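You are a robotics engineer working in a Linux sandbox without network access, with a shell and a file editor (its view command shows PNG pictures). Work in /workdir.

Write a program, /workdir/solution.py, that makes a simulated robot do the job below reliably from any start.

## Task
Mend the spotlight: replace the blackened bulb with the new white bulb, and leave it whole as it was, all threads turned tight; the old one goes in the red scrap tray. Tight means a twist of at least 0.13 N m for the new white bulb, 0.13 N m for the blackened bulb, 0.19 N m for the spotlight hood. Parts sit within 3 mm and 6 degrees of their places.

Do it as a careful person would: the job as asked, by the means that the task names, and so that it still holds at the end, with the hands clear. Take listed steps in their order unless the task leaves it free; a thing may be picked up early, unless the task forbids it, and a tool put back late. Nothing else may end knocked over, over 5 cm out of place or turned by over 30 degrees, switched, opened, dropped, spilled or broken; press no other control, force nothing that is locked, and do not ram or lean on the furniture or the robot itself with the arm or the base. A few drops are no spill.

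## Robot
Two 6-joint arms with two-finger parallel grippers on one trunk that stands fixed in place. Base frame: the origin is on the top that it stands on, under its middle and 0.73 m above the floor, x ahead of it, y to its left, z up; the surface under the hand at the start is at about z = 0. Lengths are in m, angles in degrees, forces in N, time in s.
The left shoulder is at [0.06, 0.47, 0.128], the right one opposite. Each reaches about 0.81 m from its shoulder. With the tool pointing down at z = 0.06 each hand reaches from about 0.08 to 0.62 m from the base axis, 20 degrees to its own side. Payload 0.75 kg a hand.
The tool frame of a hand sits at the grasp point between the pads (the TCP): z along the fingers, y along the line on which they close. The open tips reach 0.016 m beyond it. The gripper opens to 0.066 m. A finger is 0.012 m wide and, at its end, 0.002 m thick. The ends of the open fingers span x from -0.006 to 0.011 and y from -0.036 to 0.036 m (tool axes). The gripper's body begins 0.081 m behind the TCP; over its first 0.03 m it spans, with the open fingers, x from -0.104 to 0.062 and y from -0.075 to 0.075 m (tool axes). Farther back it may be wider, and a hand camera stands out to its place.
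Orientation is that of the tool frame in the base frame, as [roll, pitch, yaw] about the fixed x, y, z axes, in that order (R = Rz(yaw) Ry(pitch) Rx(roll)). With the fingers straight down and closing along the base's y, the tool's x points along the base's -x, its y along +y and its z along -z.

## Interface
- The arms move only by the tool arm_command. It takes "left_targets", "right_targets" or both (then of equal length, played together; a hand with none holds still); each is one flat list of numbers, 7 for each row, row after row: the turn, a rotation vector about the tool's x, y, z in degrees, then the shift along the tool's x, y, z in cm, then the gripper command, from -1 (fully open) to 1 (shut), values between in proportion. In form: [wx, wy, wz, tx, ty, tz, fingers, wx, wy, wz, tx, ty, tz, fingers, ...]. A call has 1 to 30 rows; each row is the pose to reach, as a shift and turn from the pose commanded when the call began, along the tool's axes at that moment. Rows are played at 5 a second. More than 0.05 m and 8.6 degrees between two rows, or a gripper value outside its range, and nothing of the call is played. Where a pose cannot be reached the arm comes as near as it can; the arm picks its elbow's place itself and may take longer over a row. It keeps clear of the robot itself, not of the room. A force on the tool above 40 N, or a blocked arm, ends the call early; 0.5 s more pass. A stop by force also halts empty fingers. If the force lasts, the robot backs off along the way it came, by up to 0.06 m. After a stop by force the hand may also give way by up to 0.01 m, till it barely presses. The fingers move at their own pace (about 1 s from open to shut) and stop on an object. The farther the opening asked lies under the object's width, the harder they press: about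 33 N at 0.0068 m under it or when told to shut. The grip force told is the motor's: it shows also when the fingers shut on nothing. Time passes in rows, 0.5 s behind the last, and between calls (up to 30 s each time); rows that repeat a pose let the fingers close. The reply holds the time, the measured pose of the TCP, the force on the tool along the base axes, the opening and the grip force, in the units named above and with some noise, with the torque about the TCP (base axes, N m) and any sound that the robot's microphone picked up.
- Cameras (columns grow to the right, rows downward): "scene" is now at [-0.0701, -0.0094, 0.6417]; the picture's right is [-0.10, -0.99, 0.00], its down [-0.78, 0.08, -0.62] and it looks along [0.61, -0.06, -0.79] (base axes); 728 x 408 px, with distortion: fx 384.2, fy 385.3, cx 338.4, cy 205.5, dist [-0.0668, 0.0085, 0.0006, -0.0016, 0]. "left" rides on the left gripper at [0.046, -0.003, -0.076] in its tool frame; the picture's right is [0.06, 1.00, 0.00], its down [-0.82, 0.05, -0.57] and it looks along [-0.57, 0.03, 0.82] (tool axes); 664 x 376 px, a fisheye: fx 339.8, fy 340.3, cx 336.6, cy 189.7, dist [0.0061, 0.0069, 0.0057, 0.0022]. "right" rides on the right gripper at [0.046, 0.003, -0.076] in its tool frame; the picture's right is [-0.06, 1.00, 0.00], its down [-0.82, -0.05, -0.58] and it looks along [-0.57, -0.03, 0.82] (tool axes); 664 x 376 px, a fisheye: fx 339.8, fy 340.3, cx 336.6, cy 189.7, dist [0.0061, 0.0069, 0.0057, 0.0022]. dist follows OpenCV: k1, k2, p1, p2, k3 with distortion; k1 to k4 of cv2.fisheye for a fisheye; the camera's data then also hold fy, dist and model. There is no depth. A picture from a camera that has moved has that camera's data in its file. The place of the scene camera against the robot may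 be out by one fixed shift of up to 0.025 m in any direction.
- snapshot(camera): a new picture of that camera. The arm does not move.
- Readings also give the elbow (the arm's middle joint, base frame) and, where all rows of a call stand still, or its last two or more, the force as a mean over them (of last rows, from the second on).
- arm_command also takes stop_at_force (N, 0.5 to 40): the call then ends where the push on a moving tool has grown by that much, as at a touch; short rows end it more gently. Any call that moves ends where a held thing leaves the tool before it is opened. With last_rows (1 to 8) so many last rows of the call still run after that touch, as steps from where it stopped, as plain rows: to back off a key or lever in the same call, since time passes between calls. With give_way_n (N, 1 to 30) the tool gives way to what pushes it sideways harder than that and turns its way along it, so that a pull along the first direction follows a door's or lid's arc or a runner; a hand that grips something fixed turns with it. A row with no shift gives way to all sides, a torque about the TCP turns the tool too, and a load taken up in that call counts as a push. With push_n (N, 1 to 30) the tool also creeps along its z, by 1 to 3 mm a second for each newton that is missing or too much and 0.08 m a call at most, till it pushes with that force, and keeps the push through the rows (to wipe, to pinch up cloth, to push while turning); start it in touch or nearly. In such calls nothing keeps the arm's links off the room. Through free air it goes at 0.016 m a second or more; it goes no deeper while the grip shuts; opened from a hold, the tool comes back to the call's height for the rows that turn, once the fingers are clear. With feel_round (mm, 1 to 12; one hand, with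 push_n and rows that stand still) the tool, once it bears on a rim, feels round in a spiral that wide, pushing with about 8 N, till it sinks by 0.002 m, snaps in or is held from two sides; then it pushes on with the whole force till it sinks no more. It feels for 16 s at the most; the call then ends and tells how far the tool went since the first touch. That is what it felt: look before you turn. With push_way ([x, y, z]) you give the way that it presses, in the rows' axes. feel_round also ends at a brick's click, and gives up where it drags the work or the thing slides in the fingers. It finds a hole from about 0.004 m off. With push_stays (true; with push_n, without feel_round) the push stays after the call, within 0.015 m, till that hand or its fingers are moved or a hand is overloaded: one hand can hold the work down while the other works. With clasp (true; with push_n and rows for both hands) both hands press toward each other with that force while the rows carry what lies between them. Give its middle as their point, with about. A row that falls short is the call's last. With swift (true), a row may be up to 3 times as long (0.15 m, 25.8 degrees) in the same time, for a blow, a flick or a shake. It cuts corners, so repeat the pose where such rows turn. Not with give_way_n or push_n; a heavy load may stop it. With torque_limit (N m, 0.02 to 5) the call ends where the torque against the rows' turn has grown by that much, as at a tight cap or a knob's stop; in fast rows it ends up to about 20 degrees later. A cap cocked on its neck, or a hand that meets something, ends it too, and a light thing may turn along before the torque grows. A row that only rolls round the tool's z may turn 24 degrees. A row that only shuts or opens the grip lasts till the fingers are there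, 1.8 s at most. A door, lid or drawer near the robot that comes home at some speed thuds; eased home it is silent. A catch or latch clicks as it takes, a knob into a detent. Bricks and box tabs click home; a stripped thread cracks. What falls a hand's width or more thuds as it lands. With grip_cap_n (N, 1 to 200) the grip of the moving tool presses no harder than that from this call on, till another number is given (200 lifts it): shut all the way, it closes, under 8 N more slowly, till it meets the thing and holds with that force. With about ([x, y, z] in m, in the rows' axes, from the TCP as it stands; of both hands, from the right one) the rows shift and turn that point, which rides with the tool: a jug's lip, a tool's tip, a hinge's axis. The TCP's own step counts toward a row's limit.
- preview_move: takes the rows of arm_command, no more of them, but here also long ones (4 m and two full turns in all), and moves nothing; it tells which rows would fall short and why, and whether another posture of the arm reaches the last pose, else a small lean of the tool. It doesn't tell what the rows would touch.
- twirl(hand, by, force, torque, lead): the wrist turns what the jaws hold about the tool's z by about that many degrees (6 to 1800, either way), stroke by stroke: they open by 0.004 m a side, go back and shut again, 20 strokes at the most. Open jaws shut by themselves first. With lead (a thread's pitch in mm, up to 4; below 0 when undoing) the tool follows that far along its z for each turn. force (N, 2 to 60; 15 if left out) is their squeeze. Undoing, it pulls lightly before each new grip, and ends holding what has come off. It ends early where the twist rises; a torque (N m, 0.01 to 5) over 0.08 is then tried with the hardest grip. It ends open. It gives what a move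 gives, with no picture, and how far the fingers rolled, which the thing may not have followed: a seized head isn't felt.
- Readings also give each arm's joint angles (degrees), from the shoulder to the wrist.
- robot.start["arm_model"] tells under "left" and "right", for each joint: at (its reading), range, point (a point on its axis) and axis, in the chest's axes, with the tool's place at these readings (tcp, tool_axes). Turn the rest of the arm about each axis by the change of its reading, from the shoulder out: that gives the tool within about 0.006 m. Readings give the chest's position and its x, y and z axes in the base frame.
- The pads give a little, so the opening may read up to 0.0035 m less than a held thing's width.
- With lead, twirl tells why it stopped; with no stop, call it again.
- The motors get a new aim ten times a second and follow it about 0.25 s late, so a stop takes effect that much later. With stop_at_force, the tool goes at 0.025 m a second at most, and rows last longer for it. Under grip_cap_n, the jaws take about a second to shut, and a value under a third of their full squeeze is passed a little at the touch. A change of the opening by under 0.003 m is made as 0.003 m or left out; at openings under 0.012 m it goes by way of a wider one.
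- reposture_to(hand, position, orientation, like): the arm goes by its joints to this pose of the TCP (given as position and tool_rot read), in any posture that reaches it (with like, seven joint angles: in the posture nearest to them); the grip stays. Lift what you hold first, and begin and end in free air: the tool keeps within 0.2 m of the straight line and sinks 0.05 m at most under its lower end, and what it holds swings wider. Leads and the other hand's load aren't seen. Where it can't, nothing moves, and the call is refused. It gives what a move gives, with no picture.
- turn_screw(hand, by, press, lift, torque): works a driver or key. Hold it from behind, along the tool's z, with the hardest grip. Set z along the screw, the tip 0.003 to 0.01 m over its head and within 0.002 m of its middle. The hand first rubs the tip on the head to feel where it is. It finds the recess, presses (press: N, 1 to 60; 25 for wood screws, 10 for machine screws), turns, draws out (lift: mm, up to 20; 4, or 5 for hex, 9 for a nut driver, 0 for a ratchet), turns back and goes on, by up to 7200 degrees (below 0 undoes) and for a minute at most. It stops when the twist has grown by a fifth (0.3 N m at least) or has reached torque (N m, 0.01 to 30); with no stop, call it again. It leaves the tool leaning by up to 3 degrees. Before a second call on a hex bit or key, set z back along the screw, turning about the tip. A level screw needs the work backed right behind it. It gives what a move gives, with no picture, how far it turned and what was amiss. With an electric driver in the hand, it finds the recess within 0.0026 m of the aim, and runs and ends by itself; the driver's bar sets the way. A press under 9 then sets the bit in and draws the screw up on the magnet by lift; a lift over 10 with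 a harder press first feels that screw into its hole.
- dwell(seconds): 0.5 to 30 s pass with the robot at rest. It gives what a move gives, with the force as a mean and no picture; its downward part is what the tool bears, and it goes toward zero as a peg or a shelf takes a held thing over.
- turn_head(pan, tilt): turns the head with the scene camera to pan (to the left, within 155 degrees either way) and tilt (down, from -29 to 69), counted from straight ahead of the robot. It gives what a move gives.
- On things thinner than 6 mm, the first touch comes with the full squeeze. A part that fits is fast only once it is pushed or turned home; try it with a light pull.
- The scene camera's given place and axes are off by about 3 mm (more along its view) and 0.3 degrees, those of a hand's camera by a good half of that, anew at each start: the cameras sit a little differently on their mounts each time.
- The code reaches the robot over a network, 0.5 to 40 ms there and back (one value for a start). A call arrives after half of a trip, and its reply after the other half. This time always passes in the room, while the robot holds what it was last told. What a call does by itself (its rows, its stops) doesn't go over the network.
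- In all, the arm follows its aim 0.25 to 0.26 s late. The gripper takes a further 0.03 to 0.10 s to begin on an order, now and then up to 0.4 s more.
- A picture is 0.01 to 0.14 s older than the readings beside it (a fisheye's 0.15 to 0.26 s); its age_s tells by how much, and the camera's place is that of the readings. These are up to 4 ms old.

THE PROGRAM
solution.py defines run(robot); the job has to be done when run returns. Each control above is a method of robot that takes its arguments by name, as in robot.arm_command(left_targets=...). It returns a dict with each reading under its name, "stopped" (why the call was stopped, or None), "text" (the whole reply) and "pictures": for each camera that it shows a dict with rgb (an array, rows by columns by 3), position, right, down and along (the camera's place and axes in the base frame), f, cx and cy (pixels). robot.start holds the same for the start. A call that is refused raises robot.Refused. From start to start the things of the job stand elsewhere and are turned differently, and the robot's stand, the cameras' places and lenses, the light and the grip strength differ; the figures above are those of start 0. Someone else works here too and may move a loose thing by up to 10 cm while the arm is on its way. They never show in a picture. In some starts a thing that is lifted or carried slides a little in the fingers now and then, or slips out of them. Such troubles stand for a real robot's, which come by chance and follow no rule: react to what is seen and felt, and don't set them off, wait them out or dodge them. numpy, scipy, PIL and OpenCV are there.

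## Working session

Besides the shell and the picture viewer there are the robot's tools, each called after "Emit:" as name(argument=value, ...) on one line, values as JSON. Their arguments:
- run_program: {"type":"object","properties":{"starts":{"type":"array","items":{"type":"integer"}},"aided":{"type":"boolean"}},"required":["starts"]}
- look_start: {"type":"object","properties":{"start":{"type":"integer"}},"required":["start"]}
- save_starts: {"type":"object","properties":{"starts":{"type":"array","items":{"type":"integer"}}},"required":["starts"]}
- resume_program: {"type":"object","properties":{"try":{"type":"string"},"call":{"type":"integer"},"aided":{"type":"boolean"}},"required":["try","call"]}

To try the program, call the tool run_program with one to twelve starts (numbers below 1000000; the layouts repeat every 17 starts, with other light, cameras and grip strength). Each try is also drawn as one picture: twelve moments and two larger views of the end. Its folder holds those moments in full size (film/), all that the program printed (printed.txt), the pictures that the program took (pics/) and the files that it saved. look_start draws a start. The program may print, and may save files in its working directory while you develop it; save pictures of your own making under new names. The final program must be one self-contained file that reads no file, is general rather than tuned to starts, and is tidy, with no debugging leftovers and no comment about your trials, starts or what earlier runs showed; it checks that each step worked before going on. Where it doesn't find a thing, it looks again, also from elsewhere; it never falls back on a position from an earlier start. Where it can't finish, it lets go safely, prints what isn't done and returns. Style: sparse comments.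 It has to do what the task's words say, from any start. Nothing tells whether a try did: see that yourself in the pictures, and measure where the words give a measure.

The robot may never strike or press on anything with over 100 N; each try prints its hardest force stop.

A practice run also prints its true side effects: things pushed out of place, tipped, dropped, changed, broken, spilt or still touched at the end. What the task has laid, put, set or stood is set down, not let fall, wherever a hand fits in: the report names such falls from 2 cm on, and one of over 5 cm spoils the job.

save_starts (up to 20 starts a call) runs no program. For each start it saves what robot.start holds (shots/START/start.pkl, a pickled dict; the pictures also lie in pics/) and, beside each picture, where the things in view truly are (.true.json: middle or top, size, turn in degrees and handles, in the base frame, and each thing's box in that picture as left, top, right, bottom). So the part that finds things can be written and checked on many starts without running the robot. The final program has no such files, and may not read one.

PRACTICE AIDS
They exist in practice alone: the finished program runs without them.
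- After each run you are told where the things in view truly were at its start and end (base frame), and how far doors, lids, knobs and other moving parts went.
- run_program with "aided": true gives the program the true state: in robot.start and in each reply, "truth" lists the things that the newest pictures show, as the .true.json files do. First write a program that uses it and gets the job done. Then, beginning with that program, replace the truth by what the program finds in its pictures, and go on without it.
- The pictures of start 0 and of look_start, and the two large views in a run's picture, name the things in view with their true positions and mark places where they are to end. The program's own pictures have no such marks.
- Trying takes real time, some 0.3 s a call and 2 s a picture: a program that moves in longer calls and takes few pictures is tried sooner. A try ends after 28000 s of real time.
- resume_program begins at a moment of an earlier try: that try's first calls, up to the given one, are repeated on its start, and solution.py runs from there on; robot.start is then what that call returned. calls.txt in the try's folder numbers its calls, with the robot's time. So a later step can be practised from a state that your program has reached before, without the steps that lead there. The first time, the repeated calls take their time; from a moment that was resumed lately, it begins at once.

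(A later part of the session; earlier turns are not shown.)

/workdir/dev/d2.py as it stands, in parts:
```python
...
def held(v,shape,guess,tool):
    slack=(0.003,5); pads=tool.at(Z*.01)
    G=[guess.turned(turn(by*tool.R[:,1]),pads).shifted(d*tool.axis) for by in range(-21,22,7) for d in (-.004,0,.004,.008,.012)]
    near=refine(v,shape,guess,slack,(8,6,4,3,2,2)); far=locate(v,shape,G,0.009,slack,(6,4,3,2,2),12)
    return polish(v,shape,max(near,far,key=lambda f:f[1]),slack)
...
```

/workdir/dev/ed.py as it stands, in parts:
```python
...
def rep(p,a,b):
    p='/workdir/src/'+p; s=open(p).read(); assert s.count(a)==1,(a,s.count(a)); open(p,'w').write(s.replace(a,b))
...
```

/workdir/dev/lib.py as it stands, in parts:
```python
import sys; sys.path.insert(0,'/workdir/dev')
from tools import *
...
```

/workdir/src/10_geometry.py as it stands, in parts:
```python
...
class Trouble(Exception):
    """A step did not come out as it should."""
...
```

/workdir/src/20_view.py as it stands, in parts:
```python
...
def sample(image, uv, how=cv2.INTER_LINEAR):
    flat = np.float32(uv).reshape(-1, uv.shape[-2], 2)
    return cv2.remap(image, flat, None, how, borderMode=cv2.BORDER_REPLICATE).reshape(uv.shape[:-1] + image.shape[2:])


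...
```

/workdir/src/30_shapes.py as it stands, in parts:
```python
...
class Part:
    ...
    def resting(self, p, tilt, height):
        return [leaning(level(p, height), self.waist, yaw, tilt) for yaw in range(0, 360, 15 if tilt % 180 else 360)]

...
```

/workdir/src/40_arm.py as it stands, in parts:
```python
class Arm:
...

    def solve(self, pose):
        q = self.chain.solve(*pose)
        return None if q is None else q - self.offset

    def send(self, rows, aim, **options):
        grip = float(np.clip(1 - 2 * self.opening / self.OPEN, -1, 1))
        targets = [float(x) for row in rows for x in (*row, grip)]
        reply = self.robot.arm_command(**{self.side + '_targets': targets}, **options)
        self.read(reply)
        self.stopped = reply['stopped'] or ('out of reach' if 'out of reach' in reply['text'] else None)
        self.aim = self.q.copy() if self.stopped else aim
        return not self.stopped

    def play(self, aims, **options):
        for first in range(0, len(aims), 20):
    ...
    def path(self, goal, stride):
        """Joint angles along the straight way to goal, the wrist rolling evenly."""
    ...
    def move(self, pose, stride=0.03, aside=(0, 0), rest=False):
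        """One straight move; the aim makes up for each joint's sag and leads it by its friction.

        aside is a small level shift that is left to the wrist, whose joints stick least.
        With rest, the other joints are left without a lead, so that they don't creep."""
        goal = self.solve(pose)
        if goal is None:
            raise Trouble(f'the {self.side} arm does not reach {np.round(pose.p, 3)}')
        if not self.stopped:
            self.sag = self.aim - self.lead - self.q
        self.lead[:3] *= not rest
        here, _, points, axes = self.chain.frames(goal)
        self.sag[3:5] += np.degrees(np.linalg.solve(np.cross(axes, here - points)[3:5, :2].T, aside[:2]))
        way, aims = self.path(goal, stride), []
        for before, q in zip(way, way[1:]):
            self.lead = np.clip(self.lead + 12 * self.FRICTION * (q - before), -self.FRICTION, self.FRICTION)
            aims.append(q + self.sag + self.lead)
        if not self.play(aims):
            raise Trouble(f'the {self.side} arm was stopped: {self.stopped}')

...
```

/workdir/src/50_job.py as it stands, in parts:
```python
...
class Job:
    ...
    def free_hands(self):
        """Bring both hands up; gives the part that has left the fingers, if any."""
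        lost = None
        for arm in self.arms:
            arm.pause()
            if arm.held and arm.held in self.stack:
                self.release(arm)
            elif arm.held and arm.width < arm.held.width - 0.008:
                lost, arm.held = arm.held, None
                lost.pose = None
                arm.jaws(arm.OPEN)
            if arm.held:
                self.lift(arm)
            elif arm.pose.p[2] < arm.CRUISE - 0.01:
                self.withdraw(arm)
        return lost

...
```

```bash
cd /workdir; cat src/10_geometry.py src/20_view.py
```

```text
from collections import namedtuple
from itertools import product

import cv2
import numpy as np
from scipy import ndimage
from scipy.spatial.transform import Rotation

X, Y, Z = np.eye(3)
norm = np.linalg.norm


class Trouble(Exception):
    """A step did not come out as it should."""


def unit(v):
    return v / np.maximum(norm(v, axis=-1, keepdims=True), 1e-12)


def turn(vector):
    return cv2.Rodrigues(np.radians(np.asarray(vector, float)))[0]


def turn_vector(R):
    return Rotation.from_matrix(R).as_rotvec(degrees=True)


def angle(a, b):
    return np.degrees(np.arctan2(norm(np.cross(a, b)), a @ b))


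def swing(a, b, part=1.0):
    """The shortest turn from direction a toward direction b."""
    return turn(unit(np.cross(a, b)) * angle(a, b) * part)


def heading(yaw):
    return turn(Z * yaw) @ X


def yaw_of(v):
    return np.degrees(np.arctan2(v[1], v[0]))


def level(p, z=0.0):
    return np.array([p[0], p[1], z])


def pointing_down(yaw):
    """Tool orientation with the fingers down and the camera looking toward yaw."""
    return turn(Z * yaw) @ np.diag([-1.0, 1.0, -1.0])


class Pose(namedtuple('Pose', 'p R')):
    def __matmul__(self, other):
        return Pose(self.at(other.p), self.R @ other.R)

    def at(self, local):
        return np.asarray(local) @ self.R.T + self.p

    def local(self, points):
        return (np.asarray(points) - self.p) @ self.R

    def inverse(self):
        return Pose(-self.p @ self.R, self.R.T)

    def shifted(self, by):
        return Pose(self.p + by, self.R)

    def turned(self, R, about):
        return Pose(about + R @ (self.p - about), R @ self.R)

    def spun(self, by):
        return Pose(self.p, self.R @ turn(Z * by))

    def spun_like(self, other):
        return Pose(self.p, swing(other.axis, self.axis) @ other.R)

    @property
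    def axis(self):
        return self.R[:, 2]

    @property
    def yaw(self):
        return yaw_of(self.R[:, 0])


def standing(p, yaw=0.0):
    return Pose(np.array(p, float), turn(Z * yaw))


def leaning(p, along, yaw, tilt):
    """A pose whose axis leans toward yaw and passes through p, that far along it."""
    R = turn(Z * yaw) @ turn(Y * tilt)
    return Pose(p - along * R[:, 2], R)


class Chain:
    """Kinematics of one arm, in its six moving joints."""

    def __init__(self, model, chest):
        self.moving = [i for i, axis in enumerate(model['axis']) if norm(axis) > 0.5]
        self.at = np.array(model['at'])[self.moving]
        self.range = np.array(model['range'])[self.moving]
        self.point = np.array(model['point'])[self.moving] + chest
        self.axis = unit(np.array(model['axis'])[self.moving])
        self.tcp = np.array(model['tcp']) + chest
        self.tool = Rotation.from_matrix(np.array(model['tool_axes']).T).as_matrix()
        self.shoulder = self.point[1]
        self.sense = np.sign(self.axis[5] @ self.tool[:, 2])

    def frames(self, q):
        R, shift, points, axes = np.eye(3), np.zeros(3), [], []
        for point, axis, change in zip(self.point, self.axis, q - self.at):
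            points.append(R @ point + shift)
            axes.append(R @ axis)
            R = R @ turn(axis * change)
            shift = points[-1] - R @ point
        return R @ self.tcp + shift, R @ self.tool, np.array(points), np.array(axes)

    def pose(self, q):
        return Pose(*self.frames(q)[:2])

    def follow(self, p, R, q):
        """Joint angles for a pose, continued from q; None if out of reach."""
        q = np.array(q, float)
        for _ in range(30):
            here, facing, points, axes = self.frames(q)
            miss = np.r_[p - here, np.radians(turn_vector(R @ facing.T))]
            if np.abs(miss).max() < 1e-5:
                return q
            J = np.hstack([np.cross(axes, here - points), axes]).T
            step = np.degrees(np.linalg.solve(J.T @ J + 1e-6 * np.eye(6), J.T @ miss))
            q += step / max(1, np.abs(step).max() / 25)
        return None

    def solve(self, p, R):
        """Joint angles for a pose, elbow up and well within the limits; else None."""
        to_wrist = p - 0.2 * R[:, 2] - self.shoulder
        if norm(to_wrist) > 0.595 or norm(to_wrist[:2]) < 0.12:
            return None
        q = np.array([yaw_of(to_wrist) * self.axis[0, 2], 0, 90, 0, 90, 0])
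        facing = self.pose(q)[1]
        q[5] = self.sense * turn_vector((swing(facing[:, 2], R[:, 2]) @ facing).T @ R)[2]
        q = self.follow(p, R, q)
        if q is None:
            return None
        q[5] = (q[5] + 180) % 360 - 180
        inside = (q > self.range[:, 0] + 5) & (q < self.range[:, 1] - 5)
        return q if inside.all() and q[4] > 15 else None


class View:
    """One picture with its camera. R holds the picture's right, down and along as columns."""

    def __init__(self, picture):
        self.rgb = np.ascontiguousarray(picture['rgb'])
        self.p = np.array(picture['position'], float)
        self.R = Rotation.from_matrix(np.array([picture['right'], picture['down'], picture['along']]).T).as_matrix()
        self.f = np.array([picture['f'], picture.get('fy', picture['f'])])
        self.c = np.array([picture['cx'], picture['cy']])
        self.dist = np.r_[picture.get('dist', []), np.zeros(5)]
        self.fisheye = picture.get('model') == 'fisheye'
        self.tone = cv2.GaussianBlur(self.rgb @ np.float32([0.7, 0.3, 0]), (0, 0), 0.8)
        self.gradient = np.dstack(np.gradient(self.tone)[::-1])
        self.clear = np.zeros(self.tone.shape, np.float32)
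        self.clear[3:-3, 3:-3] = 1

    def pixels(self, local):
        x, y, z = np.moveaxis(local, -1, 0)
        k = self.dist
        if self.fisheye:
            r = np.maximum(np.hypot(x, y), 1e-12)
            a = np.arctan2(r, z)
            gain = a * np.polyval([k[3], k[2], k[1], k[0], 1], a * a) / r
            u, v = x * gain, y * gain
        else:
            x, y = x / np.maximum(z, 1e-3), y / np.maximum(z, 1e-3)
            s = x * x + y * y
            gain = np.polyval([k[4], k[1], k[0], 1], s)
            u = x * gain + 2 * k[2] * x * y + k[3] * (s + 2 * x * x)
            v = y * gain + 2 * k[3] * x * y + k[2] * (s + 2 * y * y)
        return np.stack([u, v], -1) * self.f + self.c

    def project(self, points):
        return self.pixels((np.asarray(points) - self.p) @ self.R)

    def rays(self, uv):
        uv = np.asarray(uv, float)
        flat = (uv - self.c) / self.f
        for _ in range(10):
            r = norm(flat, axis=-1, keepdims=True)
            parts = (unit(flat) * np.sin(r), np.cos(r)) if self.fisheye else (flat, np.ones_like(r))
            local = np.concatenate(parts, -1)
            flat = flat + (uv - self.pixels(local)) / self.f
        return unit(local) @ self.R.T

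    def on_level(self, uv, z):
        rays = self.rays(uv)
        return self.p + rays * (z - self.p[2]) / rays[..., 2:]

    def covered(self, hulls, margin=3):
        """The part of the picture that the hulls of these sets of points cover."""
        mask = np.zeros(self.tone.shape, np.uint8)
        for points in hulls:
            hull = cv2.convexHull(self.project(points).round().astype(np.int32))
            cv2.fillConvexPoly(mask, hull, 1)
            cv2.polylines(mask, [hull], True, 1, 2 * margin)
        return mask > 0

    def blank(self, *hulls):
        self.clear[self.covered(hulls)] = 0

    def edge_offsets(self, uv, normal, sign, reach):
        """How far along each normal the best edge of that sign lies, and how clear it is (0 to 1)."""
        steps = np.arange(-reach - 1, reach + 1.01, 0.25)
        line = uv[:, None] + steps[:, None] * normal[:, None]
        beside = normal[:, None, ::-1] * [1, -1]
        profile = np.mean([sample(self.tone, line + k * beside, cv2.INTER_CUBIC) for k in (-1, 0, 1)], 0)
        slope, steps = signed(profile[:, 4:] - profile[:, :-4], sign[:, None]), steps[3:-3]
        peaks = slope[:, 1:-1] * ((slope[:, 1:-1] >= slope[:, 2:]) & (slope[:, 1:-1] >= slope[:, :-2]))
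        peaks = np.maximum(peaks - 1.5, 0)
        best = (np.sqrt(peaks) * np.exp(-0.5 * (steps / reach) ** 2)).argmax(1)
        strength = peaks[np.arange(len(best)), best]
        facing = (unit(sample(self.gradient, uv + steps[best, None] * normal)) * normal).sum(1)
        return steps[best], strength / np.hypot(strength, 3) * facing ** 4


def sample(image, uv, how=cv2.INTER_LINEAR):
    flat = np.float32(uv).reshape(-1, uv.shape[-2], 2)
    return cv2.remap(image, flat, None, how, borderMode=cv2.BORDER_REPLICATE).reshape(uv.shape[:-1] + image.shape[2:])


def signed(slope, sign):
    return np.where(sign == 0, np.abs(slope), slope * sign)


def edges(points, along, across, sign, side=0):
    """Rows of point, direction of the edge, direction across it, the sign of the step in brightness,
    and the side from which the edge shows. 0 stands for either."""
    flags = np.ones((len(points), 1))
    return np.hstack([*np.broadcast_arrays(points, along, across), flags * np.c_[sign], flags * side])


def circle(count):
    a = np.linspace(0, 2 * np.pi, count, endpoint=False)
    return np.c_[np.cos(a), np.sin(a), 0 * a]


def ring(radius, z, sign, side=0, count=48, centre=(0, 0), across=None):
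    out = circle(count)
    return edges(level(centre, z) + radius * out, np.cross(Z, out), out if across is None else across, sign, side)


def line(a, b, across, sign, count, side=0):
    a, b = np.array(a, float), np.array(b, float)
    return edges(a + np.linspace(0.05, 0.95, count)[:, None] * (b - a), unit(b - a), across, sign, side)


class Shape:
    """A thing's visible edges, and the profile (radius, z) that is turned about its z axis."""

    def __init__(self, profile, marks, outline=None):
        self.profile, self.marks, self.outline = np.array(profile, float), np.vstack(marks), outline
        self.radius, self.height = self.profile.max(0)

    def holds(self, points):
        radius = np.interp(points[..., 2], self.profile[:, 1], self.profile[:, 0], 0, 0)
        return norm(points[..., :2], axis=-1) < radius - 0.0003

    def hides(self, points, eye):
        sight = unit(eye - points)
        nearest = -(points[:, :2] * sight[:, :2]).sum(1) / ((sight[:, :2] ** 2).sum(1) + 1e-12)
        levels = (self.profile[:, 1] - points[:, 2:]) / (sight[:, 2:] + 1e-12)
        far = np.clip(np.c_[nearest, levels - 1e-5, levels + 1e-5], 0.001, norm(eye - points, axis=1)[:, None])
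        behind = self.holds(points[:, None] + sight[:, None] * far[..., None]).any(1)
        return np.where(self.holds(points), sight[:, 2] < 0.5, behind)

    def contour(self, eye):
        """Where the turned surface grazes the line of sight."""
        run = np.diff(self.profile, axis=0)
        slants = np.arctan2(-run[:, 0], run[:, 1])
        rows = []
        for start, step, slant, onward, sign in zip(self.profile, run, slants, np.r_[slants[1:], 1.5], self.outline):
            if sign is not None:
                rows += [(*(start + unit(step) * s), slant, sign) for s in np.arange(0.0005, norm(step), 0.001)]
                rows += [(*(start + step), a, sign) for a in np.arange(slant, onward, 0.03)]
        r, z, slant, sign = np.array(rows).T
        cosine = (r - np.tan(slant) * (eye[2] - z)) / max(norm(eye[:2]), 1e-9)
        r, z, slant, sign, cosine = (np.tile(v[np.abs(cosine) < 1], 2) for v in (r, z, slant, sign, cosine))
        a = np.arctan2(eye[1], eye[0]) + np.arccos(cosine) * np.repeat([1, -1], len(r) // 2)
        points = np.c_[r * np.cos(a), r * np.sin(a), z]
        normals = np.c_[np.cos(slant) * np.cos(a), np.cos(slant) * np.sin(a), np.sin(slant)]
        return edges(points, unit(np.cross(normals, eye - points)), normals, sign)

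    def seen_from(self, eye):
        found = np.vstack([self.marks, self.contour(eye)]) if self.outline else self.marks
        facing = ((eye - found[:, :3]) * found[:, 6:9]).sum(1) * found[:, 10] >= 0
        return found[facing & ~self.hides(found[:, :3], eye)]

    def hulls(self):
        """The corners of its convex slices."""
        rims = np.array([circle(24) * r + Z * z for r, z in self.profile])
        return np.hstack([rims[:-1], rims[1:]])


def trace(view, shape, pose):
    """A shape's edges in a picture: points in space, pixels, normals in the picture and signs."""
    found = shape.seen_from(pose.local(view.p))
    cells = np.round(view.project(pose.at(found[:, :3])) / 2.5) @ [1, 4096]
    found = found[np.sort(np.unique(cells, return_index=True)[1])]
    points = pose.at(found[:, :3])
    uv = view.project(points)
    along, across = (view.project(points + 1e-4 * found[:, i:i + 3] @ pose.R.T) - uv for i in (3, 6))
    normal = unit(along[:, ::-1] * [1, -1])
    normal[(normal * across).sum(1) < 0] *= -1
    return points, uv, normal, found[:, 9]


def refine(view, shape, guess, slack, reaches=(6, 4, 3, 2, 2)):
    """Lay a shape's edges on the picture's. slack is how far (m, degrees) the guess may be out.

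    Gives the pose and how well the edges agree (0 to 1)."""
    pose, total = guess, np.zeros(6)
    prior = np.diag(np.r_[np.ones(3) * slack[0], np.ones(3) * np.radians(slack[1])] ** -2.0)
    for reach in reaches:
        points, uv, normal, sign = trace(view, shape, pose)
        shown = sample(view.clear, uv) > 0.5
        if shown.sum() < 12:
            return guess, 0.0
        offset, clarity = view.edge_offsets(uv, normal, sign, reach)
        clarity *= shown & (sample(view.clear, uv + offset[:, None] * normal) > 0.5)
        pivot = pose.at(Z * shape.height)
        pull = np.stack([((view.project(points + 1e-5 * e) - uv) * normal).sum(1) for e in (X, Y, Z)], 1) / 1e-5
        J, step = np.hstack([pull, np.cross(points - pivot, pull)]), np.zeros(6)
        for scale in reach * np.array([1, 0.6, 0.4, 0.25, 0.25, 0.25]):
            weighted = J.T * clarity / (scale ** 2 + (offset - J @ step) ** 2) / 8
            step = np.linalg.solve(weighted @ J + prior, weighted @ offset - prior @ total)
        total += step
        pose = pose.turned(turn(np.degrees(step[3:])), pivot).shifted(step[:3])
    return pose, clarity @ np.exp(-0.5 * (offset - J @ step) ** 2) / max(shown.sum(), 0.3 * len(shown))


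def polish(view, shape, fit, slack, rounds=3):
    """Try the fit again from poses around it, to get off a wrong edge."""
    for _ in range(rounds):
        pose, score = fit
        top = pose.at(Z * shape.height)
        seeds = [pose.turned(turn(by * way), top) for by in (6, 13) for way in circle(5) @ pose.R.T]
        seeds += [pose.shifted(k * way) for k in (-1, 1) for way in (0.06 * (top - view.p), 0.003 * pose.axis)]
        fit = max([fit] + [refine(view, shape, seed, slack) for seed in seeds], key=lambda entry: entry[1])
        if fit[1] < score + 0.02:
            break
    return fit


def sweep(view, shape, guesses, span, count=3):
    """Slide each guess over the level within span; gives the places where the edges agree best."""
    scale = view.f[0] / norm(guesses[0].at(Z * shape.height) - view.p)
    blur = float(np.clip(span * scale / 14, 1.2, 5))
    soft = cv2.GaussianBlur(np.log(view.tone + 30), (0, 0), blur)
    slope = np.dstack(np.gradient(soft)[::-1]) * blur * view.clear[..., None]
    slope /= norm(slope, axis=-1, keepdims=True) + 0.06
    ticks = np.arange(-span, span + 1e-9, 1.3 * blur / scale)
    shifts = np.stack(np.meshgrid(ticks, ticks, [0.0]), -1).reshape(-1, 3)
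    ranked = []
    for guess in guesses:
        points, _, normal, sign = (v[::2] for v in trace(view, shape, guess))
        seen = sample(slope, view.project(points + shifts[:, None]))
        stray = np.abs((seen * normal[:, ::-1] * [1, -1]).sum(-1))
        score = (signed((seen * normal).sum(-1), sign) - stray).mean(1)
        peaks = score == ndimage.maximum_filter(score.reshape(len(ticks), -1), 5).ravel()
        ranked += [(score[i], guess.shifted(shifts[i])) for i in np.flatnonzero(peaks)]
    return [pose for _, pose in sorted(ranked, key=lambda entry: -entry[0])[:count]]


def locate(view, shape, guesses, span, slack, reaches=(8, 6, 4, 3, 2, 2), count=4):
    fits = [refine(view, shape, seed, slack, reaches) for seed in sweep(view, shape, guesses, span, count)]
    return max(fits, key=lambda fit: fit[1])
```

```bash
cd /workdir; cat src/30_shapes.py src/35_survey.py; cat dev/rec.py dev/inject.py dev/v.py dev/ed.py dev/sum.sh
```

```text
def finger_edges(side):
    def at(x, y, z):
        return x, side * (0.033 + y), z
    return np.vstack([line(at(0.0079, 0.0023, 0.0176), at(0.0145, 0.0163, -0.015), X, 1, 16),
                      line(at(0.007, 0, 0.0157), at(-0.0003, 0, 0.0157), Z, 1, 12),
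                      line(at(-0.0013, 0, 0.0157), at(-0.0065, 0, -0.015), -X, 1, 16)])


def finger_hull(side, opening):
    tip = np.array([[0.0085, 0, 0.016], [0.0085, 0.003, 0.016], [-0.0013, 0, 0.016], [-0.0013, 0.003, 0.016]])
    root = np.array([[0.026, 0, -0.07], [0.026, 0.04, -0.07], [-0.017, 0, -0.07], [-0.017, 0.04, -0.07]])
    points = np.linspace(tip, root, 30).reshape(-1, 3)
    return (points + Y * opening / 2) * [1, side, 1]


def rectangle(x0, x1, half, z, sign, side):
    corners = np.array([[x0, -half, z], [x1, -half, z], [x1, half, z], [x0, half, z], [x0, -half, z]])
    return np.vstack([line(a, b, np.cross(unit(b - a), Z) - 0.2 * Z, sign, 40, side)
                      for a, b in zip(corners, corners[1:])])


def hood_rings(z):
    return [ring(0.029, z + 0.051, 0), ring(0.02035, z + 0.051, 0), ring(0.0183, z + 0.0491, 0, -1),
            ring(0.0291, z + 0.04, 1, across=Z), ring(0.0291, z + 0.0196, -1, across=Z)]


def lens_rings(z):
    return [ring(0.0165, z + 0.039, -1, 1), ring(0.0165, z + 0.0352, -1, -1)]


def lens_top(z):
    return lens_rings(z) + [ring(0.0245, z + 0.039, 1, -1), ring(0.0245, z + 0.039, -1, 1), ring(0.0165, z + 0.039, 1, -1)]


def bulb_shape(sign):
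    """A bulb whose cap is brighter (1) or darker (-1) than what is around it, and so looks larger or smaller."""
    r = 0.0193 + 0.0002 * sign
    profile = [(0.003, 0.002), (0.0066, 0.0044), (0.0066, 0.019), (0.0068, 0.022), (0.0091, 0.0297), (r, 0.0447),
               (r, 0.0496), (r, 0.0576), (0.0122, 0.0622), (0, 0.064)]
    marks = [ring(r, 0.0496, sign, count=120, across=Z), ring(r, 0.0574, 0, count=40, across=Z)]
    return Shape(profile, marks, [None, 0, None, 0, 0, 0, -sign, -sign, -sign])


def lamp_with(shape, z):
    """The lamp with its uppermost part at that height."""
    if shape is HOOD:
        return Shape([(0.029, 0.01), (0.029, z + HOOD.height)], PLATE + hood_rings(z) + lens_rings(NECK_TOP))
    if shape is LENS:
        return Shape(BARREL + [(LENS.radius, z + LENS.height)], PLATE + lens_top(z) + [ring(0.0291, 0.0572, 0)])
    marks = shape.marks + np.eye(11)[2] * z
    head = shape.profile[6:] + [0, z]
    return Shape(BARREL + [(shape.radius, NECK_TOP - 0.0004), *head], PLATE + [NECK[:432:3], marks[:120:2]],
                 [None] * 5 + shape.outline[6:])


NECK_TOP = 0.068
HOOD_SEAT, HOOD_PITCH = 0.060, 0.0015
BULB_SEAT, BULB_PITCH = 0.026, 0.00282
TURNS = 3

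FINGERS = Shape([(0, 0), (0, 0.01)], [finger_edges(1), finger_edges(-1)])
PLATE = [rectangle(-0.0502, 0.14, 0.08, 0.009, 1, -1), rectangle(-0.0502, 0.14, 0.08, 0.009, -1, 1),
         ring(0.0363, 0.0237, 0, count=40, centre=(0.082, 0))]
BARREL = [(0.029, 0.01), (0.029, 0.057), (0.025, 0.058), (0.025, NECK_TOP - 0.0005)]
NECK = np.vstack([ring(r, z, sign, count=144) for r, z, sign in
                  ((0.0291, 0.0572, 0), (0.0252, 0.0675, 0), (0.0218, 0.0678, 1), (0.021, 0.067, 1))])
OPEN_LAMP = Shape(BARREL, PLATE + [NECK])
HOOD = Shape([(0.029, 0), (0.029, 0.051)], hood_rings(0) + [ring(0.0289, -0.0005, 0), ring(0.0262, -0.0005, 0)], [0])
LENS = Shape([(0.0245, 0), (0.0245, 0.039)],
             lens_top(0) + [ring(0.0245, 0.028, -1, across=Z), ring(0.0245, -1e-4, 0), ring(0.0215, -1e-4, 0)], [0])
NEW_BULB, OLD_BULB, SHADED_BULB = bulb_shape(1), bulb_shape(-1), bulb_shape(0)
HOLDER = Shape([(0.02, 0.008), (0.02, 0.03)], [ring(0.02, 0.03, -1), ring(0.0075, 0.03, 1, count=16)])
WHOLE_LAMP = lamp_with(HOOD, HOOD_SEAT)
LAMP_BASE = Shape([(0.03, 0.01), (0.03, 0.116)], PLATE)


class Solid(namedtuple('Solid', 'x y half_x half_y radius height')):
    """An upright block with rounded corners."""

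    def distance(self, points):
        out = np.abs(points[..., :2] - self[:2]) - self[2:4]
        beside = norm(np.maximum(out, 0), axis=-1) + np.minimum(out.max(-1), 0) - self.radius
        above = points[..., 2] - self.height
        return np.where((beside > 0) & (above > 0), np.hypot(beside, above), np.maximum(beside, above))

    def hull(self):
        rim = circle(24) * self.radius + np.sign(circle(24)) * level(self[2:4]) + level(self)
        return np.vstack([rim, rim + Z * self.height])


PLATE_SOLID, FOOT_SOLID = Solid(0.045, 0, 0.095, 0.08, 0, 0.009), Solid(0.082, 0, 0.007, 0.034, 0.03, 0.05)
BOARD_SOLID, RING_SOLID = Solid(0, 0, 0, 0, 0.064, 0.008), Solid(0, 0, 0, 0, 0.02, 0.03)
TRAY_FLOOR = Solid(0, 0, 0.07, 0.06, 0, 0.004)
TRAY_WALLS = [wall for side in (1, -1) for wall in (Solid(side * 0.068, 0, 0, 0.058, 0.002, 0.03),
                                                    Solid(0, side * 0.058, 0.068, 0, 0.002, 0.03))]


def box_points(x0, x1, half, z0, z1):
    return np.stack(np.meshgrid(np.linspace(x0, x1, 9), np.linspace(-half, half, 7), np.linspace(z0, z1, 4)),
                    -1).reshape(-1, 3)


HAND = np.vstack([box_points(-0.04, 0.04, 0.077, -0.075, -0.15), box_points(-0.106, 0.064, 0.035, -0.075, -0.12),
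                  box_points(-0.05, 0.05, 0.05, -0.15, -0.27)])


class Part:
    """A round part of the lamp. waist is where along its axis it is gripped, seat its height when it is home.

    rests are the tilts at which it stays on the table, each with the height of the waist."""

    def __init__(self, name, shape, waist, seat, squeeze, pitch=0.0, twist=0.0):
        self.name, self.shape, self.shape_in_hand, self.waist, self.seat = name, shape, shape, waist, seat
        self.squeeze, self.pitch, self.twist = squeeze, pitch, twist
        self.threshold = seat + TURNS * pitch
        self.width = 2 * shape.radius
        self.opening = min(self.width + 0.012, 0.066)
        self.rests = [(0, waist), (90, shape.radius), (180, shape.height - waist)]
        self.pose, self.proud = None, 0.0

    def grip(self, lean=0.0):
        """Its pose in the tool frame, with its lower end leaning toward the camera."""
        R = turn(Y * lean) @ np.diag([1.0, -1.0, -1.0])
        pad = 0.003 if lean else 0.001
        return Pose(np.array([pad, 0, 0.0105]) - self.waist * R[:, 2], R)

    def resting(self, p, tilt, height):
        return [leaning(level(p, height), self.waist, yaw, tilt) for yaw in range(0, 360, 15 if tilt % 180 else 360)]

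    def likely_poses(self, p):
        return [pose for rest in self.rests for pose in self.resting(p, *rest)]

    def solid(self):
        half = self.shape.height / 2
        top = self.pose.at(self.shape.hulls())[..., 2].max()
        return (standing(level(self.pose.at(Z * half)), yaw_of(self.pose.axis)),
                Solid(0, 0, 0.7 * half * norm(self.pose.axis[:2]), 0, self.shape.radius, top))


class Bulb(Part):
    def __init__(self, name, shape):
        super().__init__(name, shape, 0.051, BULB_SEAT, 28, BULB_PITCH, 0.32)
        self.shape_in_hand, self.rests = SHADED_BULB, [(74, 0.02)]

    def likely_poses(self, p):
        return super().likely_poses(p) + self.resting(p, 74, 0.028) + self.resting(p, 0, 0.059) + self.resting(p, 160, 0.016)


CELL = 0.005
GRID = np.stack(np.meshgrid(np.arange(-0.1, 0.7, CELL), np.arange(-0.8, 0.8, CELL), 0.0, indexing='ij'), -1)[:, :, 0]


def in_grid(values, points):
    index = np.clip(np.round((points[..., :2] - GRID[0, 0, :2]) / CELL), 0, np.array(values.shape) - 1).astype(int)
    return values[index[..., 0], index[..., 1]]


def blobs(mask, least, most):
    count, labels, stats, _ = cv2.connectedComponentsWithStats(mask.astype(np.uint8))
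    return [np.argwhere(labels == i)[:, ::-1] for i in range(1, count) if least <= stats[i, cv2.CC_STAT_AREA] <= most]


def best_of(fits, least):
    pose, score = max(fits, key=lambda fit: fit[1], default=(None, 0))
    log('best_of', sorted(np.round([f[1] for f in fits], 2))[::-1][:3])  # DEV
    return pose if score > least else None


class Survey:
    """The table as the head camera shows it."""

    def __init__(self, view):
        self.view = view
        colour = np.log(cv2.GaussianBlur(np.float32(view.rgb), (0, 0), 1.5) + 4)
        middle = GRID[(np.abs(GRID[..., 0] - 0.25) < 0.17) & (np.abs(GRID[..., 1]) < 0.35)]
        colour -= np.median(sample(colour, view.project(middle)), 0)
        even = np.hypot(*np.gradient(colour.mean(2))) < 0.018
        plain = ndimage.binary_opening(even & (np.ptp(colour, axis=2) < 0.25) & (colour.mean(2) > -0.9), iterations=3)
        labels = ndimage.label(plain)[0]
        self.bare = plain & (np.bincount(labels.ravel()) > 6000)[labels] & (view.clear > 0)
        share = np.float32(self.bare)[..., None] + 1e-4
        colour -= cv2.GaussianBlur(colour * share, (0, 0), 30) / cv2.GaussianBlur(share, (0, 0), 30)[..., None]
        self.light = colour.mean(2)
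        self.red, self.blue = colour[..., 0] - colour[..., 1], colour[..., 2] - colour[..., 1]
        self.scarlet = (self.red > 0.5) & (self.blue > -0.25)

    def on_table(self, mask):
        return sample(np.float32(mask), self.view.project(GRID))

    def places(self, mask, least, most, z=0.025):
        found = [self.view.on_level(blob.mean(0), z) for blob in blobs(mask, least, most)]
        return [p for p in found if -0.05 < p[0] < 0.58 and abs(p[1]) < 0.7]

    def lamp(self):
        bluish = (self.blue - self.red > 0.08) & (np.abs(self.light + 0.6) < 0.5) & (self.view.clear > 0)
        share = cv2.GaussianBlur(self.on_table(bluish), (0, 0), 0.045 / CELL)
        peaks = (share == ndimage.maximum_filter(share, 9)) & (share > 0.1) & (GRID[..., 0] > 0)
        fits = []
        for middle in GRID[peaks][np.argsort(-share[peaks])[:3]]:
            guesses = [standing(middle - PLATE_SOLID.x * heading(yaw), yaw) for yaw in range(0, 360, 6)]
            fits.append(locate(self.view, LAMP_BASE, guesses, 0.06, (0.03, 1), count=12))
        return best_of(fits, 0.65)

    def tray(self):
        found = blobs(self.scarlet, 300, np.inf)
        if not found:
            return None
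        middle, sides, yaw = cv2.minAreaRect(np.float32(self.view.on_level(max(found, key=len), 0.015)[:, :2]))
        log('tray', np.round(sides, 3))  # DEV
        return standing(level(middle), yaw + 90 * (sides[1] > sides[0])) if min(sides) > 0.1 else None

    def holder(self):
        tops = self.places((self.red > 0.15) & (self.blue < -0.25), 80, 1500, RING_SOLID.height)
        return best_of([locate(self.view, HOLDER, [standing(level(p))], 0.01, (0.003, 1), (3, 2, 2)) for p in tops], 0.6)

    def unknown(self, hulls):
        return ~self.bare & ~self.view.covered(hulls, 6)

    def strays(self, hulls):
        """Places of small things that are none of the known ones, whose hulls are given."""
        unknown = self.unknown(hulls)
        bright = ndimage.binary_opening((np.abs(self.red - self.blue) < 0.25) & (self.light > 0.1))
        found = self.places(ndimage.binary_opening(unknown, iterations=6), 150, 5000) + self.places(bright, 30, 1500)
        return [p for p in found
                if sample(np.float32(unknown), self.view.project(level(p) + 0.075 * circle(24))).mean() < 0.45]

    def clutter(self, heights):
        """Places all over whatever is low and not bare table."""
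        covered = ndimage.uniform_filter(self.on_table(~self.bare), 8) > 0.3
        within = (GRID[..., 0] > -0.03) & (GRID[..., 0] < 0.56) & (np.abs(GRID[..., 1]) < 0.55)
        return list(GRID[::8, ::8][(covered & within & (heights < 0.05))[::8, ::8]])

    def candidates(self, part, places, near):
        """Where round these places a loose part may be, the likeliest first."""
        fits = [locate(self.view, part.shape, part.likely_poses(p), 0.022, (0.002, 8), (3, 2, 2), 10) for p in places]
        found = []
        for pose, score in sorted(fits, key=lambda fit: 0.3 * norm(fit[0].p - near) - fit[1]):
            p = pose.at(Z * part.waist)
            if score > 0.2 and all(norm(p - other) > 0.02 for other in found):
                found.append(p)
                log('candidate', score, p) if len(found) < 5 else 0  # DEV
        return found

    def tray_moved(self, tray):
        near, at = (self.view.covered([tray.at(Solid(0, 0, 0.07, 0.06, rim, 0.03).hull())]) for rim in (0.1, 0.012))
        log('tray outside', (self.scarlet & near & ~at).sum())  # DEV
        return (self.scarlet & near & ~at).sum() > 150

    def tray_filled(self, tray):
        inside = self.view.covered([tray.at(Solid(0, 0, 0.058, 0.048, 0, 0.002).hull() + 0.022 * Z)], 1)
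        log('tray filled', ndimage.binary_opening(inside & ~self.scarlet, iterations=2).sum())  # DEV
        return ndimage.binary_opening(inside & ~self.scarlet, iterations=2).sum() > 50

    def heights(self, hulls):
        """How high the large unknown things may stand."""
        labels = ndimage.label(ndimage.binary_opening(self.on_table(self.unknown(hulls)) > 0.5, iterations=6))[0]
        large = (labels > 0) & (np.bincount(labels.ravel()) * CELL ** 2 > 0.015)[labels]
        return 3 * CELL * ndimage.distance_transform_edt(large)

    def room(self):
        """The distance from each place on the table to the nearest thing."""
        return CELL * ndimage.distance_transform_edt(self.on_table(self.bare) > 0.5)


import pickle, time, traceback
_REC = None
_LINES = []
_NAMES = {id(v): k for k, v in list(globals().items()) if isinstance(v, Shape)}


def _fmt(a):
    if isinstance(a, np.ndarray):
        return np.array2string(a, precision=3 if np.abs(a).max(initial=0) < 1 else 1, suppress_small=True, max_line_width=200)
    if isinstance(a, (float, np.floating)):
        return f'{a:.4g}'
    if isinstance(a, (list, tuple)):
        return '[' + ' '.join(_fmt(x) for x in a) + ']'
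    return str(a)


def log(*a):
    _LINES.append(f'c{len(_REC._log) - 1} p{_REC.shots - 1} t{_REC.t:.0f} ' + ' '.join(_fmt(x) for x in a))


def keep(view, arm=None):
    _REC.note('view', p=view.p.copy(), R=view.R.copy(), tool=None if arm is None else tuple(arm.pose))


def mark(view, shape, pose, score):
    _REC.note('fit', shape=_NAMES.get(id(shape)) or ("OPEN_LAMP" if isinstance(shape, Shape) else None) or f'lamp_with({_NAMES[id(shape[0])]},{float(shape[1])})', pose=tuple(pose), score=score, clear=np.packbits(view.clear > 0.5))


def where(e):
    return ' '.join(f'{f.name}:{f.lineno}' for f in traceback.extract_tb(e.__traceback__)[1:])


def truth():
    return {t['name']: t for t in _REC._log[-1][2].get('truth', [])}


class Rec:
    def __init__(self, robot):
        self._r = robot
        self.start = robot.start
        self.Refused = robot.Refused
        self._log = []
        self.shots, self.t = 0, 0
        self._add('start', {}, robot.start)

    def _add(self, name, kw, r):
        r = dict(r)
        r['pictures'] = {c: {k: v for k, v in p.items() if k != 'rgb'} for c, p in r.get('pictures', {}).items()}
        self._log.append((name, kw, r))
        self.shots += name == 'snapshot'
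        self.t = r.get('t', self.t)
        if r.get('stopped') or 'sound' in r.get('text', '') or 'out of reach' in r.get('text', ''):
            log('REPLY', r.get('stopped'), [k + ':' + str(v)[:80] for k, v in r.items() if 'sound' in k or 'reach' in k])

    def note(self, tag, **kw):
        self._log[-1][2].setdefault('notes', []).append((tag, kw))

    def save(self):
        import zlib
        open('log.txt', 'w').write('\n'.join(_LINES) + '\n')
        open('log.pkz', 'wb').write(zlib.compress(pickle.dumps(self._log)))

    def __getattr__(self, name):
        f = getattr(self._r, name)

        def call(**kw):
            r = f(**kw)
            self._add(name, kw, r)
            return r
        return call


_main = run


def run(robot):
    global _REC
    _REC = Rec(robot)
    try:
        _main(_REC)
    except Exception as e:
        log('CRASH', repr(e), where(e))
        print('CRASH', repr(e), where(e))
    finally:
        log('END cpu', time.process_time())
        _REC.save()

# dev: drop the held part on the n-th high move of a chosen part
_move = Arm.move
_PLAN = {}
def _dropping_move(self, pose, *a, **k):
    if not _PLAN:
        rng = np.random.default_rng(int(abs(self.robot.start['left_position'][0]) * 1e4) + SEED)
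        _PLAN.update({name: int(rng.integers(1, n)) for name, n in VICTIMS}); _PLAN['rng'] = rng
    if self.held and self.held.name in _PLAN and self.pose.p[2] > 0.08 and pose.p[2] > 0.15:
        _PLAN[self.held.name] -= 1
        if _PLAN[self.held.name] == 0:
            rng = _PLAN['rng']; f = rng.uniform(0.3, 1)
            _move(self, Pose(self.pose.p + f * (pose.p - self.pose.p), self.pose.R), *a, **k)
            _move(self, self.pose.turned(turn(rng.uniform(-12, 12) * self.pose.R[:, 1]), self.pose.p))
            log('INJECT drop', self.held.name, self.pose.p)
            self.jaws(0.066); self.robot.dwell(seconds=1); self.jaws(0)
            raise Trouble('drop')
    return _move(self, pose, *a, **k)
Arm.move = _dropping_move

SEED = 0
VICTIMS = [('hood', 7), ('blackened bulb', 3)]
def sub(p,a,b,new):
    p='/workdir/src/'+p; s=open(p).read(); assert s.count(a)==1,(a,s.count(a)); i=s.index(a); j=s.index(b,i+1) if b else len(s); open(p,'w').write(s[:i]+new+s[j:])
def rep(p,a,b):
    p='/workdir/src/'+p; s=open(p).read(); assert s.count(a)==1,(a,s.count(a)); open(p,'w').write(s.replace(a,b))
G,V,S,U,A,J='10_geometry.py','20_view.py','30_shapes.py','35_survey.py','40_arm.py','50_job.py'
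#!/bin/bash
# sum.sh RUN [pattern]
for d in /workdir/runs/$1_start*; do echo "== $(basename $d)"; grep -E "TROUBLE|CRASH|END${2:+|$2}" $d/log.txt | cut -c1-${3:-230}; done
```

```bash
cd /workdir; dev/sum.sh 026 "INJECT" 200
```

```text
== 026_start11
c85 p11 t125 INJECT drop hood [0.142 0.004 0.134]
c88 p11 t129 TROUBLE take off the hood drop set_aside:1248 fetch:1220 take_off:1137 lift:1119 _dropping_move:1449
c230 p26 t323 INJECT drop blackened bulb [0.225 0.144 0.176]
c233 p26 t328 TROUBLE put the blackened bulb in the tray drop scrap:1267 go:933 travel:796 _dropping_move:1449
c251 p29 t354 TROUBLE put the blackened bulb in the tray the blackened bulb cannot be taken scrap:1265 fetch:1229
c260 p30 t369 TROUBLE put the blackened bulb in the tray the blackened bulb cannot be taken scrap:1265 fetch:1229
c265 p31 t375 TROUBLE put the blackened bulb in the tray the blackened bulb cannot be taken scrap:1265 fetch:1229
c270 p32 t381 TROUBLE put the blackened bulb in the tray the blackened bulb cannot be taken scrap:1265 fetch:1229
c275 p33 t387 TROUBLE put the blackened bulb in the tray the blackened bulb cannot be taken scrap:1265 fetch:1229
c277 p33 t392 END cpu 40.31
== 026_start12
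c186 p22 t247 INJECT drop blackened bulb [ 0.135 -0.149  0.159]
c189 p22 t251 TROUBLE put the blackened bulb in the tray drop scrap:1265 fetch:1220 take_off:1137 lift:1120 rise:785 _dropping_move:1449
c441 p50 t555 INJECT drop hood [ 0.136 -0.148  0.169]
c444 p50 t559 TROUBLE screw the hood on drop mount:1342 slip_over:1352 go:933 travel:798 _dropping_move:1449
c539 p60 t673 END cpu 47.45
== 026_start13
c28 p6 t44 CRASH ValueError('cannot reshape array of size 0 into shape (0,2)') run:1425 attempt:1407 get_bearings:1244 find:996 inspect:978 locate:379 refine:329 sample:231
c28 p6 t44 END cpu 5.579
== 026_start14
c178 p22 t238 INJECT drop blackened bulb [ 0.27  -0.039  0.157]
c181 p22 t242 TROUBLE put the blackened bulb in the tray drop scrap:1265 fetch:1220 take_off:1137 lift:1120 rise:785 _dropping_move:1449
c219 p28 t306 TROUBLE put the blackened bulb in the tray the blackened bulb does not sit right in the fingers scrap:1270 set_down:1154 sight_held:1068
c291 p36 t408 TROUBLE screw the new bulb in the new bulb is not where it was mount:1342 stand_bulb:1282 fetch:1223 pick_up:1191 grasp:1102 close_in:1081 sight_loose:1037
c308 p39 t433 TROUBLE screw the new bulb in the new bulb cannot be taken mount:1342 stand_bulb:1282 fetch:1229
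c315 p40 t444 TROUBLE screw the new bulb in the new bulb cannot be taken mount:1342 stand_bulb:1282 fetch:1229
c320 p41 t450 TROUBLE screw the new bulb in the new bulb cannot be taken mount:1342 stand_bulb:1282 fetch:1229
c325 p42 t457 TROUBLE screw the new bulb in the new bulb cannot be taken mount:1342 stand_bulb:1282 fetch:1229
c330 p43 t464 TROUBLE screw the new bulb in the new bulb cannot be taken mount:1342 stand_bulb:1282 fetch:1229
c332 p43 t469 END cpu 54.88
== 026_start15
c186 p22 t251 INJECT drop blackened bulb [ 0.201 -0.06   0.163]
c189 p22 t256 TROUBLE put the blackened bulb in the tray drop scrap:1265 fetch:1220 take_off:1137 lift:1120 rise:785 _dropping_move:1449
c226 p28 t320 TROUBLE put the blackened bulb in the tray the blackened bulb does not sit right in the fingers scrap:1270 set_down:1154 sight_held:1068
c270 p34 t395 TROUBLE put the blackened bulb in the tray the blackened bulb does not sit right in the fingers scrap:1270 set_down:1154 sight_held:1068
c342 p44 t512 TROUBLE screw the new bulb in the right arm does not reach [ 0.186 -0.096  0.155] mount:1342 stand_bulb:1287 go:933 travel:798 _dropping_move:1450 move:731
c355 p46 t542 TROUBLE screw the new bulb in the right arm does not reach [ 0.187 -0.097  0.155] mount:1342 stand_bulb:1287 go:933 travel:798 _dropping_move:1450 move:731
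c368 p48 t572 TROUBLE screw the new bulb in the right arm does not reach [ 0.187 -0.096  0.155] mount:1342 stand_bulb:1287 go:933 travel:798 _dropping_move:1450 move:731
c381 p50 t601 TROUBLE screw the new bulb in the right arm does not reach [ 0.187 -0.097  0.155] mount:1342 stand_bulb:1287 go:933 travel:798 _dropping_move:1450 move:731
c394 p52 t631 TROUBLE screw the new bulb in the right arm does not reach [ 0.187 -0.096  0.155] mount:1342 stand_bulb:1287 go:933 travel:798 _dropping_move:1450 move:731
c407 p54 t660 TROUBLE screw the new bulb in the right arm does not reach [ 0.187 -0.097  0.155] mount:1342 stand_bulb:1287 go:933 travel:798 _dropping_move:1450 move:731
c430 p56 t694 END cpu 70.55
== 026_start9
c81 p11 t126 INJECT drop hood [0.222 0.091 0.131]
c84 p11 t130 TROUBLE take off the hood drop set_aside:1248 fetch:1220 take_off:1137 lift:1119 _dropping_move:1449
c228 p26 t330 INJECT drop blackened bulb [0.188 0.182 0.175]
c231 p26 t335 TROUBLE put the blackened bulb in the tray drop scrap:1267 go:933 travel:796 _dropping_move:1449
c371 p41 t511 TROUBLE screw the new bulb in the right arm does not reach [0.218 0.08  0.096] mount:1342 stand_bulb:1296 feel:770 _dropping_move:1450 move:731
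c638 p68 t823 END cpu 63.64
```

```bash
cd /workdir; awk '{split($1,a,"c"); if (a[2]>=176 && a[2]<=310) print}' runs/026_start14/log.txt | grep -v -E "settle|trim|candidate|best_of|tray \[|survey" | cut -c1-190 | head -90
```

```text
c178 p22 t238 INJECT drop blackened bulb [ 0.27  -0.039  0.157]
c181 p22 t242 TROUBLE put the blackened bulb in the tray drop scrap:1265 fetch:1220 take_off:1137 lift:1120 rise:785 _dropping_move:1449
c195 p24 t267 on lamp blackened bulb 0.8212 0.6044
c200 p25 t275 lamp+ blackened bulb 0.7952 8.25 [268.  -35.8  88.9] 20.91 0.0523
c204 p26 t279 lamp+ blackened bulb 0.7712 8.25 [268.3 -35.9  88.7] 20.98 0.3942
c207 p26 t282 shut blackened bulb 0.0375 [-1.6 -2.9 -0.7] [ 0.3 -0.1  1.1]
c208 p26 t284   roll -60 86.54 -0.456 [0.8 0.6 0. ] 0.0373 [273.2 -38.8  95.9]
c209 p26 t287 REPLY stopped in row 7 (right hand): the held thing left the tool; the commanded pose is now the measured one []
c209 p26 t287   roll -241.5 -27.84 -0.008085 [ 0.5  1.6 -1.1] 0 [266.6 -29.2  98.2]
c210 p26 t288   feel [-0. -0.] 10.12 [ 0.   0.6 -1.4]
c212 p26 t291 tray plan right [1.812 2.688 2.546 -inf]
c212 p26 t291 tray plan right [1.812 2.688 2.546 -inf]
c215 p27 t302 tray outside 0
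c219 p28 t306 held blackened bulb 0.27 [-15.1   4.    8.1] 14.39
c219 p28 t306 TROUBLE put the blackened bulb in the tray the blackened bulb does not sit right in the fingers scrap:1270 set_down:1154 sight_held:1068
c233 p30 t328 on lamp blackened bulb 0.8047 0.6213
c238 p31 t336 lamp+ blackened bulb 0.8204 7.5 [255.4 -56.2  89.5] 28.45 0.1561
c242 p32 t340 lamp+ blackened bulb 0.7838 8.25 [255.6 -56.1  89.1] 28.52 0.2509
c251 p32 t347 shut blackened bulb 0.0373 [ 0.6  0.9 -0.9] [ 0.1 -0.2  1. ]
c252 p32 t350   roll -60 83.45 0.00461 [-0.1 -1.  -1.2] 0.0373 [255.7 -56.9  96.5]
c253 p32 t353   roll -238.4 -154.7 -0.01879 [ 0.   1.2 -0.8] 0.0373 [255.4 -57.4  97.6]
c254 p32 t354   feel [-0. -0.] 1.808 [ 0.4  1.1 -1.9]
c255 p32 t354   feel [-0. -0.] 3.323 [-0.2  0.9 -2.3]
c256 p32 t355   feel [-0. -0.] 4.932 [ 0.1  0.5 -2.9]
c257 p32 t356   feel [-0. -0.] 7.355 [-0.3  1.6 -2.5]
c259 p32 t359 tray plan right [1.812 2.688 2.546 -inf]
c259 p32 t359 tray plan right [1.812 2.688 2.546 -inf]
c263 p33 t374 tray outside 0
c267 p34 t377 held blackened bulb 0.8556 [-0.1  0.1  1.4] 0.8813
c269 p34 t380   feel [-0. -0.] -1.813 [0.2 0.3 0.7]
c270 p34 t381   feel [-0. -0.] -6.034 [-0.5 -1.3  0.6]
c271 p34 t381   feel [-0. -0.] -7.438 [-0.5 -0.8  1.1]
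c272 p34 t382   feel [-0. -0.] -9.353 [-0.4 -1.1  1. ]
c273 p34 t383   feel [-0. -0.] -10.16 [0.4 1.1 1.4]
c274 p34 t383   feel [-0. -0.] -10.56 [-0.3  0.2  1.2]
c275 p34 t384   feel [-0. -0.] -12.68 [0.5 0.5 2.2]
c276 p34 t385   feel [-0. -0.] -14.68 [0.6 0.8 2. ]
c277 p34 t386   feel [-0. -0.] -16.21 [0.1 0.1 1.5]
c278 p34 t386   feel [-0. -0.] -16.4 [-0.5 -0.1  3.9]
c279 p34 t387   feel [-0. -0.] -16.52 [-0.3 -0.9  4.1]
c279 p34 t387 touch [-1.   2.1 -3.8]
c287 p35 t400 tray filled 249
c287 p35 t400 pick new bulb right 54 [-inf -inf -inf -inf -inf -inf -inf -inf 1.042 1.559]
c291 p36 t408 sight new bulb 0.1228 [ 224.4 -168.4    5.2] [-9.5 -3.7 -0.3] 72.13
c291 p36 t408 TROUBLE screw the new bulb in the new bulb is not where it was mount:1342 stand_bulb:1282 fetch:1223 pick_up:1191 grasp:1102 close_in:1081 sight_loose:1037
c303 p38 t428 inspect new bulb 0.4894 [ 0.136 -0.107  0.042] 51.24 154.3
c308 p39 t433 inspect new bulb 0.6125 [ 0.133 -0.112  0.045] 87 152.9
c308 p39 t433 pick new bulb left 30 [-inf -inf -inf -inf -inf -inf -inf -inf -inf -inf]
c308 p39 t433 pick new bulb left 0 [-inf -inf -inf -inf -inf -inf -inf -inf -inf -inf -inf -inf -inf -inf -inf -inf -inf -inf -inf -inf -inf -inf -inf -inf -inf -inf -inf -inf -inf -inf -inf
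c308 p39 t433 TROUBLE screw the new bulb in the new bulb cannot be taken mount:1342 stand_bulb:1282 fetch:1229
```

```bash
cd /workdir; ls dev; cat > /tmp/e1.py <<'EOF'
import sys; sys.path.insert(0,'/workdir/dev')
from ed import *
rep(V,"""def sample(image, uv, how=cv2.INTER_LINEAR):
""","""def sample(image, uv, how=cv2.INTER_LINEAR):
    if not uv.size:
        return np.zeros(uv.shape[:-1] + image.shape[2:])
""")
rep(V,"- stray).mean(1)","- stray).sum(1) / max(len(points), 1)")
rep(A,"""        self.sag[3:5] += np.degrees(np.linalg.solve(np.cross(axes, here - points)[3:5, :2].T, aside[:2]))
""","""        levers = np.cross(axes, here - points)[3:5, :2].T
        self.sag[3:5] += np.degrees(np.linalg.pinv(levers, 0.1) @ aside[:2])
""")
rep(A,"""        self.aim = self.q.copy() if self.stopped else aim
""","""        self.aim = self.q.copy() if self.stopped else aim
        if self.has_lost_hold:
            raise Trouble(f'the {self.held.name} has slipped out of the fingers')
""")
rep(A,"""    def solve(self, pose):
""","""    @property
    def has_lost_hold(self):
        return self.held is not None and self.width < self.held.width - 0.008

    def solve(self, pose):
""")
rep(J,"elif arm.held and arm.width < arm.held.width - 0.008:","elif arm.has_lost_hold:")
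rep(S," + self.resting(p, 0, 0.059) + self.resting(p, 160, 0.016)"," + self.resting(p, 0, 0.059)")
EOF
python /tmp/e1.py; grep -n "held thing left" runs/024_start0/log.txt runs/02*/log.txt | cut -c1-150
```

```text
a1.py
a2.py
a3.py
a4.py
a5.py
arm0.py
b1.py
b2.py
b3.py
b4.py
b5.py
b6.py
b7.py
base.py
c1.py
c2.py
c3.py
c4.py
c5.py
cam.py
d1.py
d2.py
d3.py
d4.py
e1.py
e2.py
e3.py
e4.py
e5.py
e6.py
e7.py
e8.py
e9.py
ed.py
fit0.py
fits.py
inject.py
layouts.pkl
lib.py
mont.py
pp.sh
rec.py
sum.sh
tools.py
v.py
x1.py
x2.py
x3.py
x4.py
x5.py
runs/024_start0/log.txt:241:c352 p41 t445 REPLY stopped in row 5 (right hand): the held thing left the tool; the commanded pose is now the measured on
runs/024_start0/log.txt:242:c352 p41 t445 TROUBLE screw the hood on the right arm was stopped: stopped in row 5 (right hand): the held thing left the 
runs/020_start0/log.txt:50:c78 p11 t114 REPLY stopped in row 7 (right hand): the held thing left the tool; the commanded pose is now the measured one 
runs/020_start0/log.txt:51:c78 p11 t114 CRASH Trouble('the right arm was stopped: stopped in row 7 (right hand): the held thing left the tool; the com
runs/024_start0/log.txt:241:c352 p41 t445 REPLY stopped in row 5 (right hand): the held thing left the tool; the commanded pose is now the measured on
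runs/024_start0/log.txt:242:c352 p41 t445 TROUBLE screw the hood on the right arm was stopped: stopped in row 5 (right hand): the held thing left the 
runs/026_start14/log.txt:124:c209 p26 t287 REPLY stopped in row 7 (right hand): the held thing left the tool; the commanded pose is now the measured o
runs/026_start15/log.txt:133:c215 p26 t301 REPLY stopped in row 5 (right hand): the held thing left the tool; the commanded pose is now the measured o
runs/026_start15/log.txt:156:c256 p32 t369 REPLY stopped in row 13 (right hand): the held thing left the tool; the commanded pose is now the measured 
```

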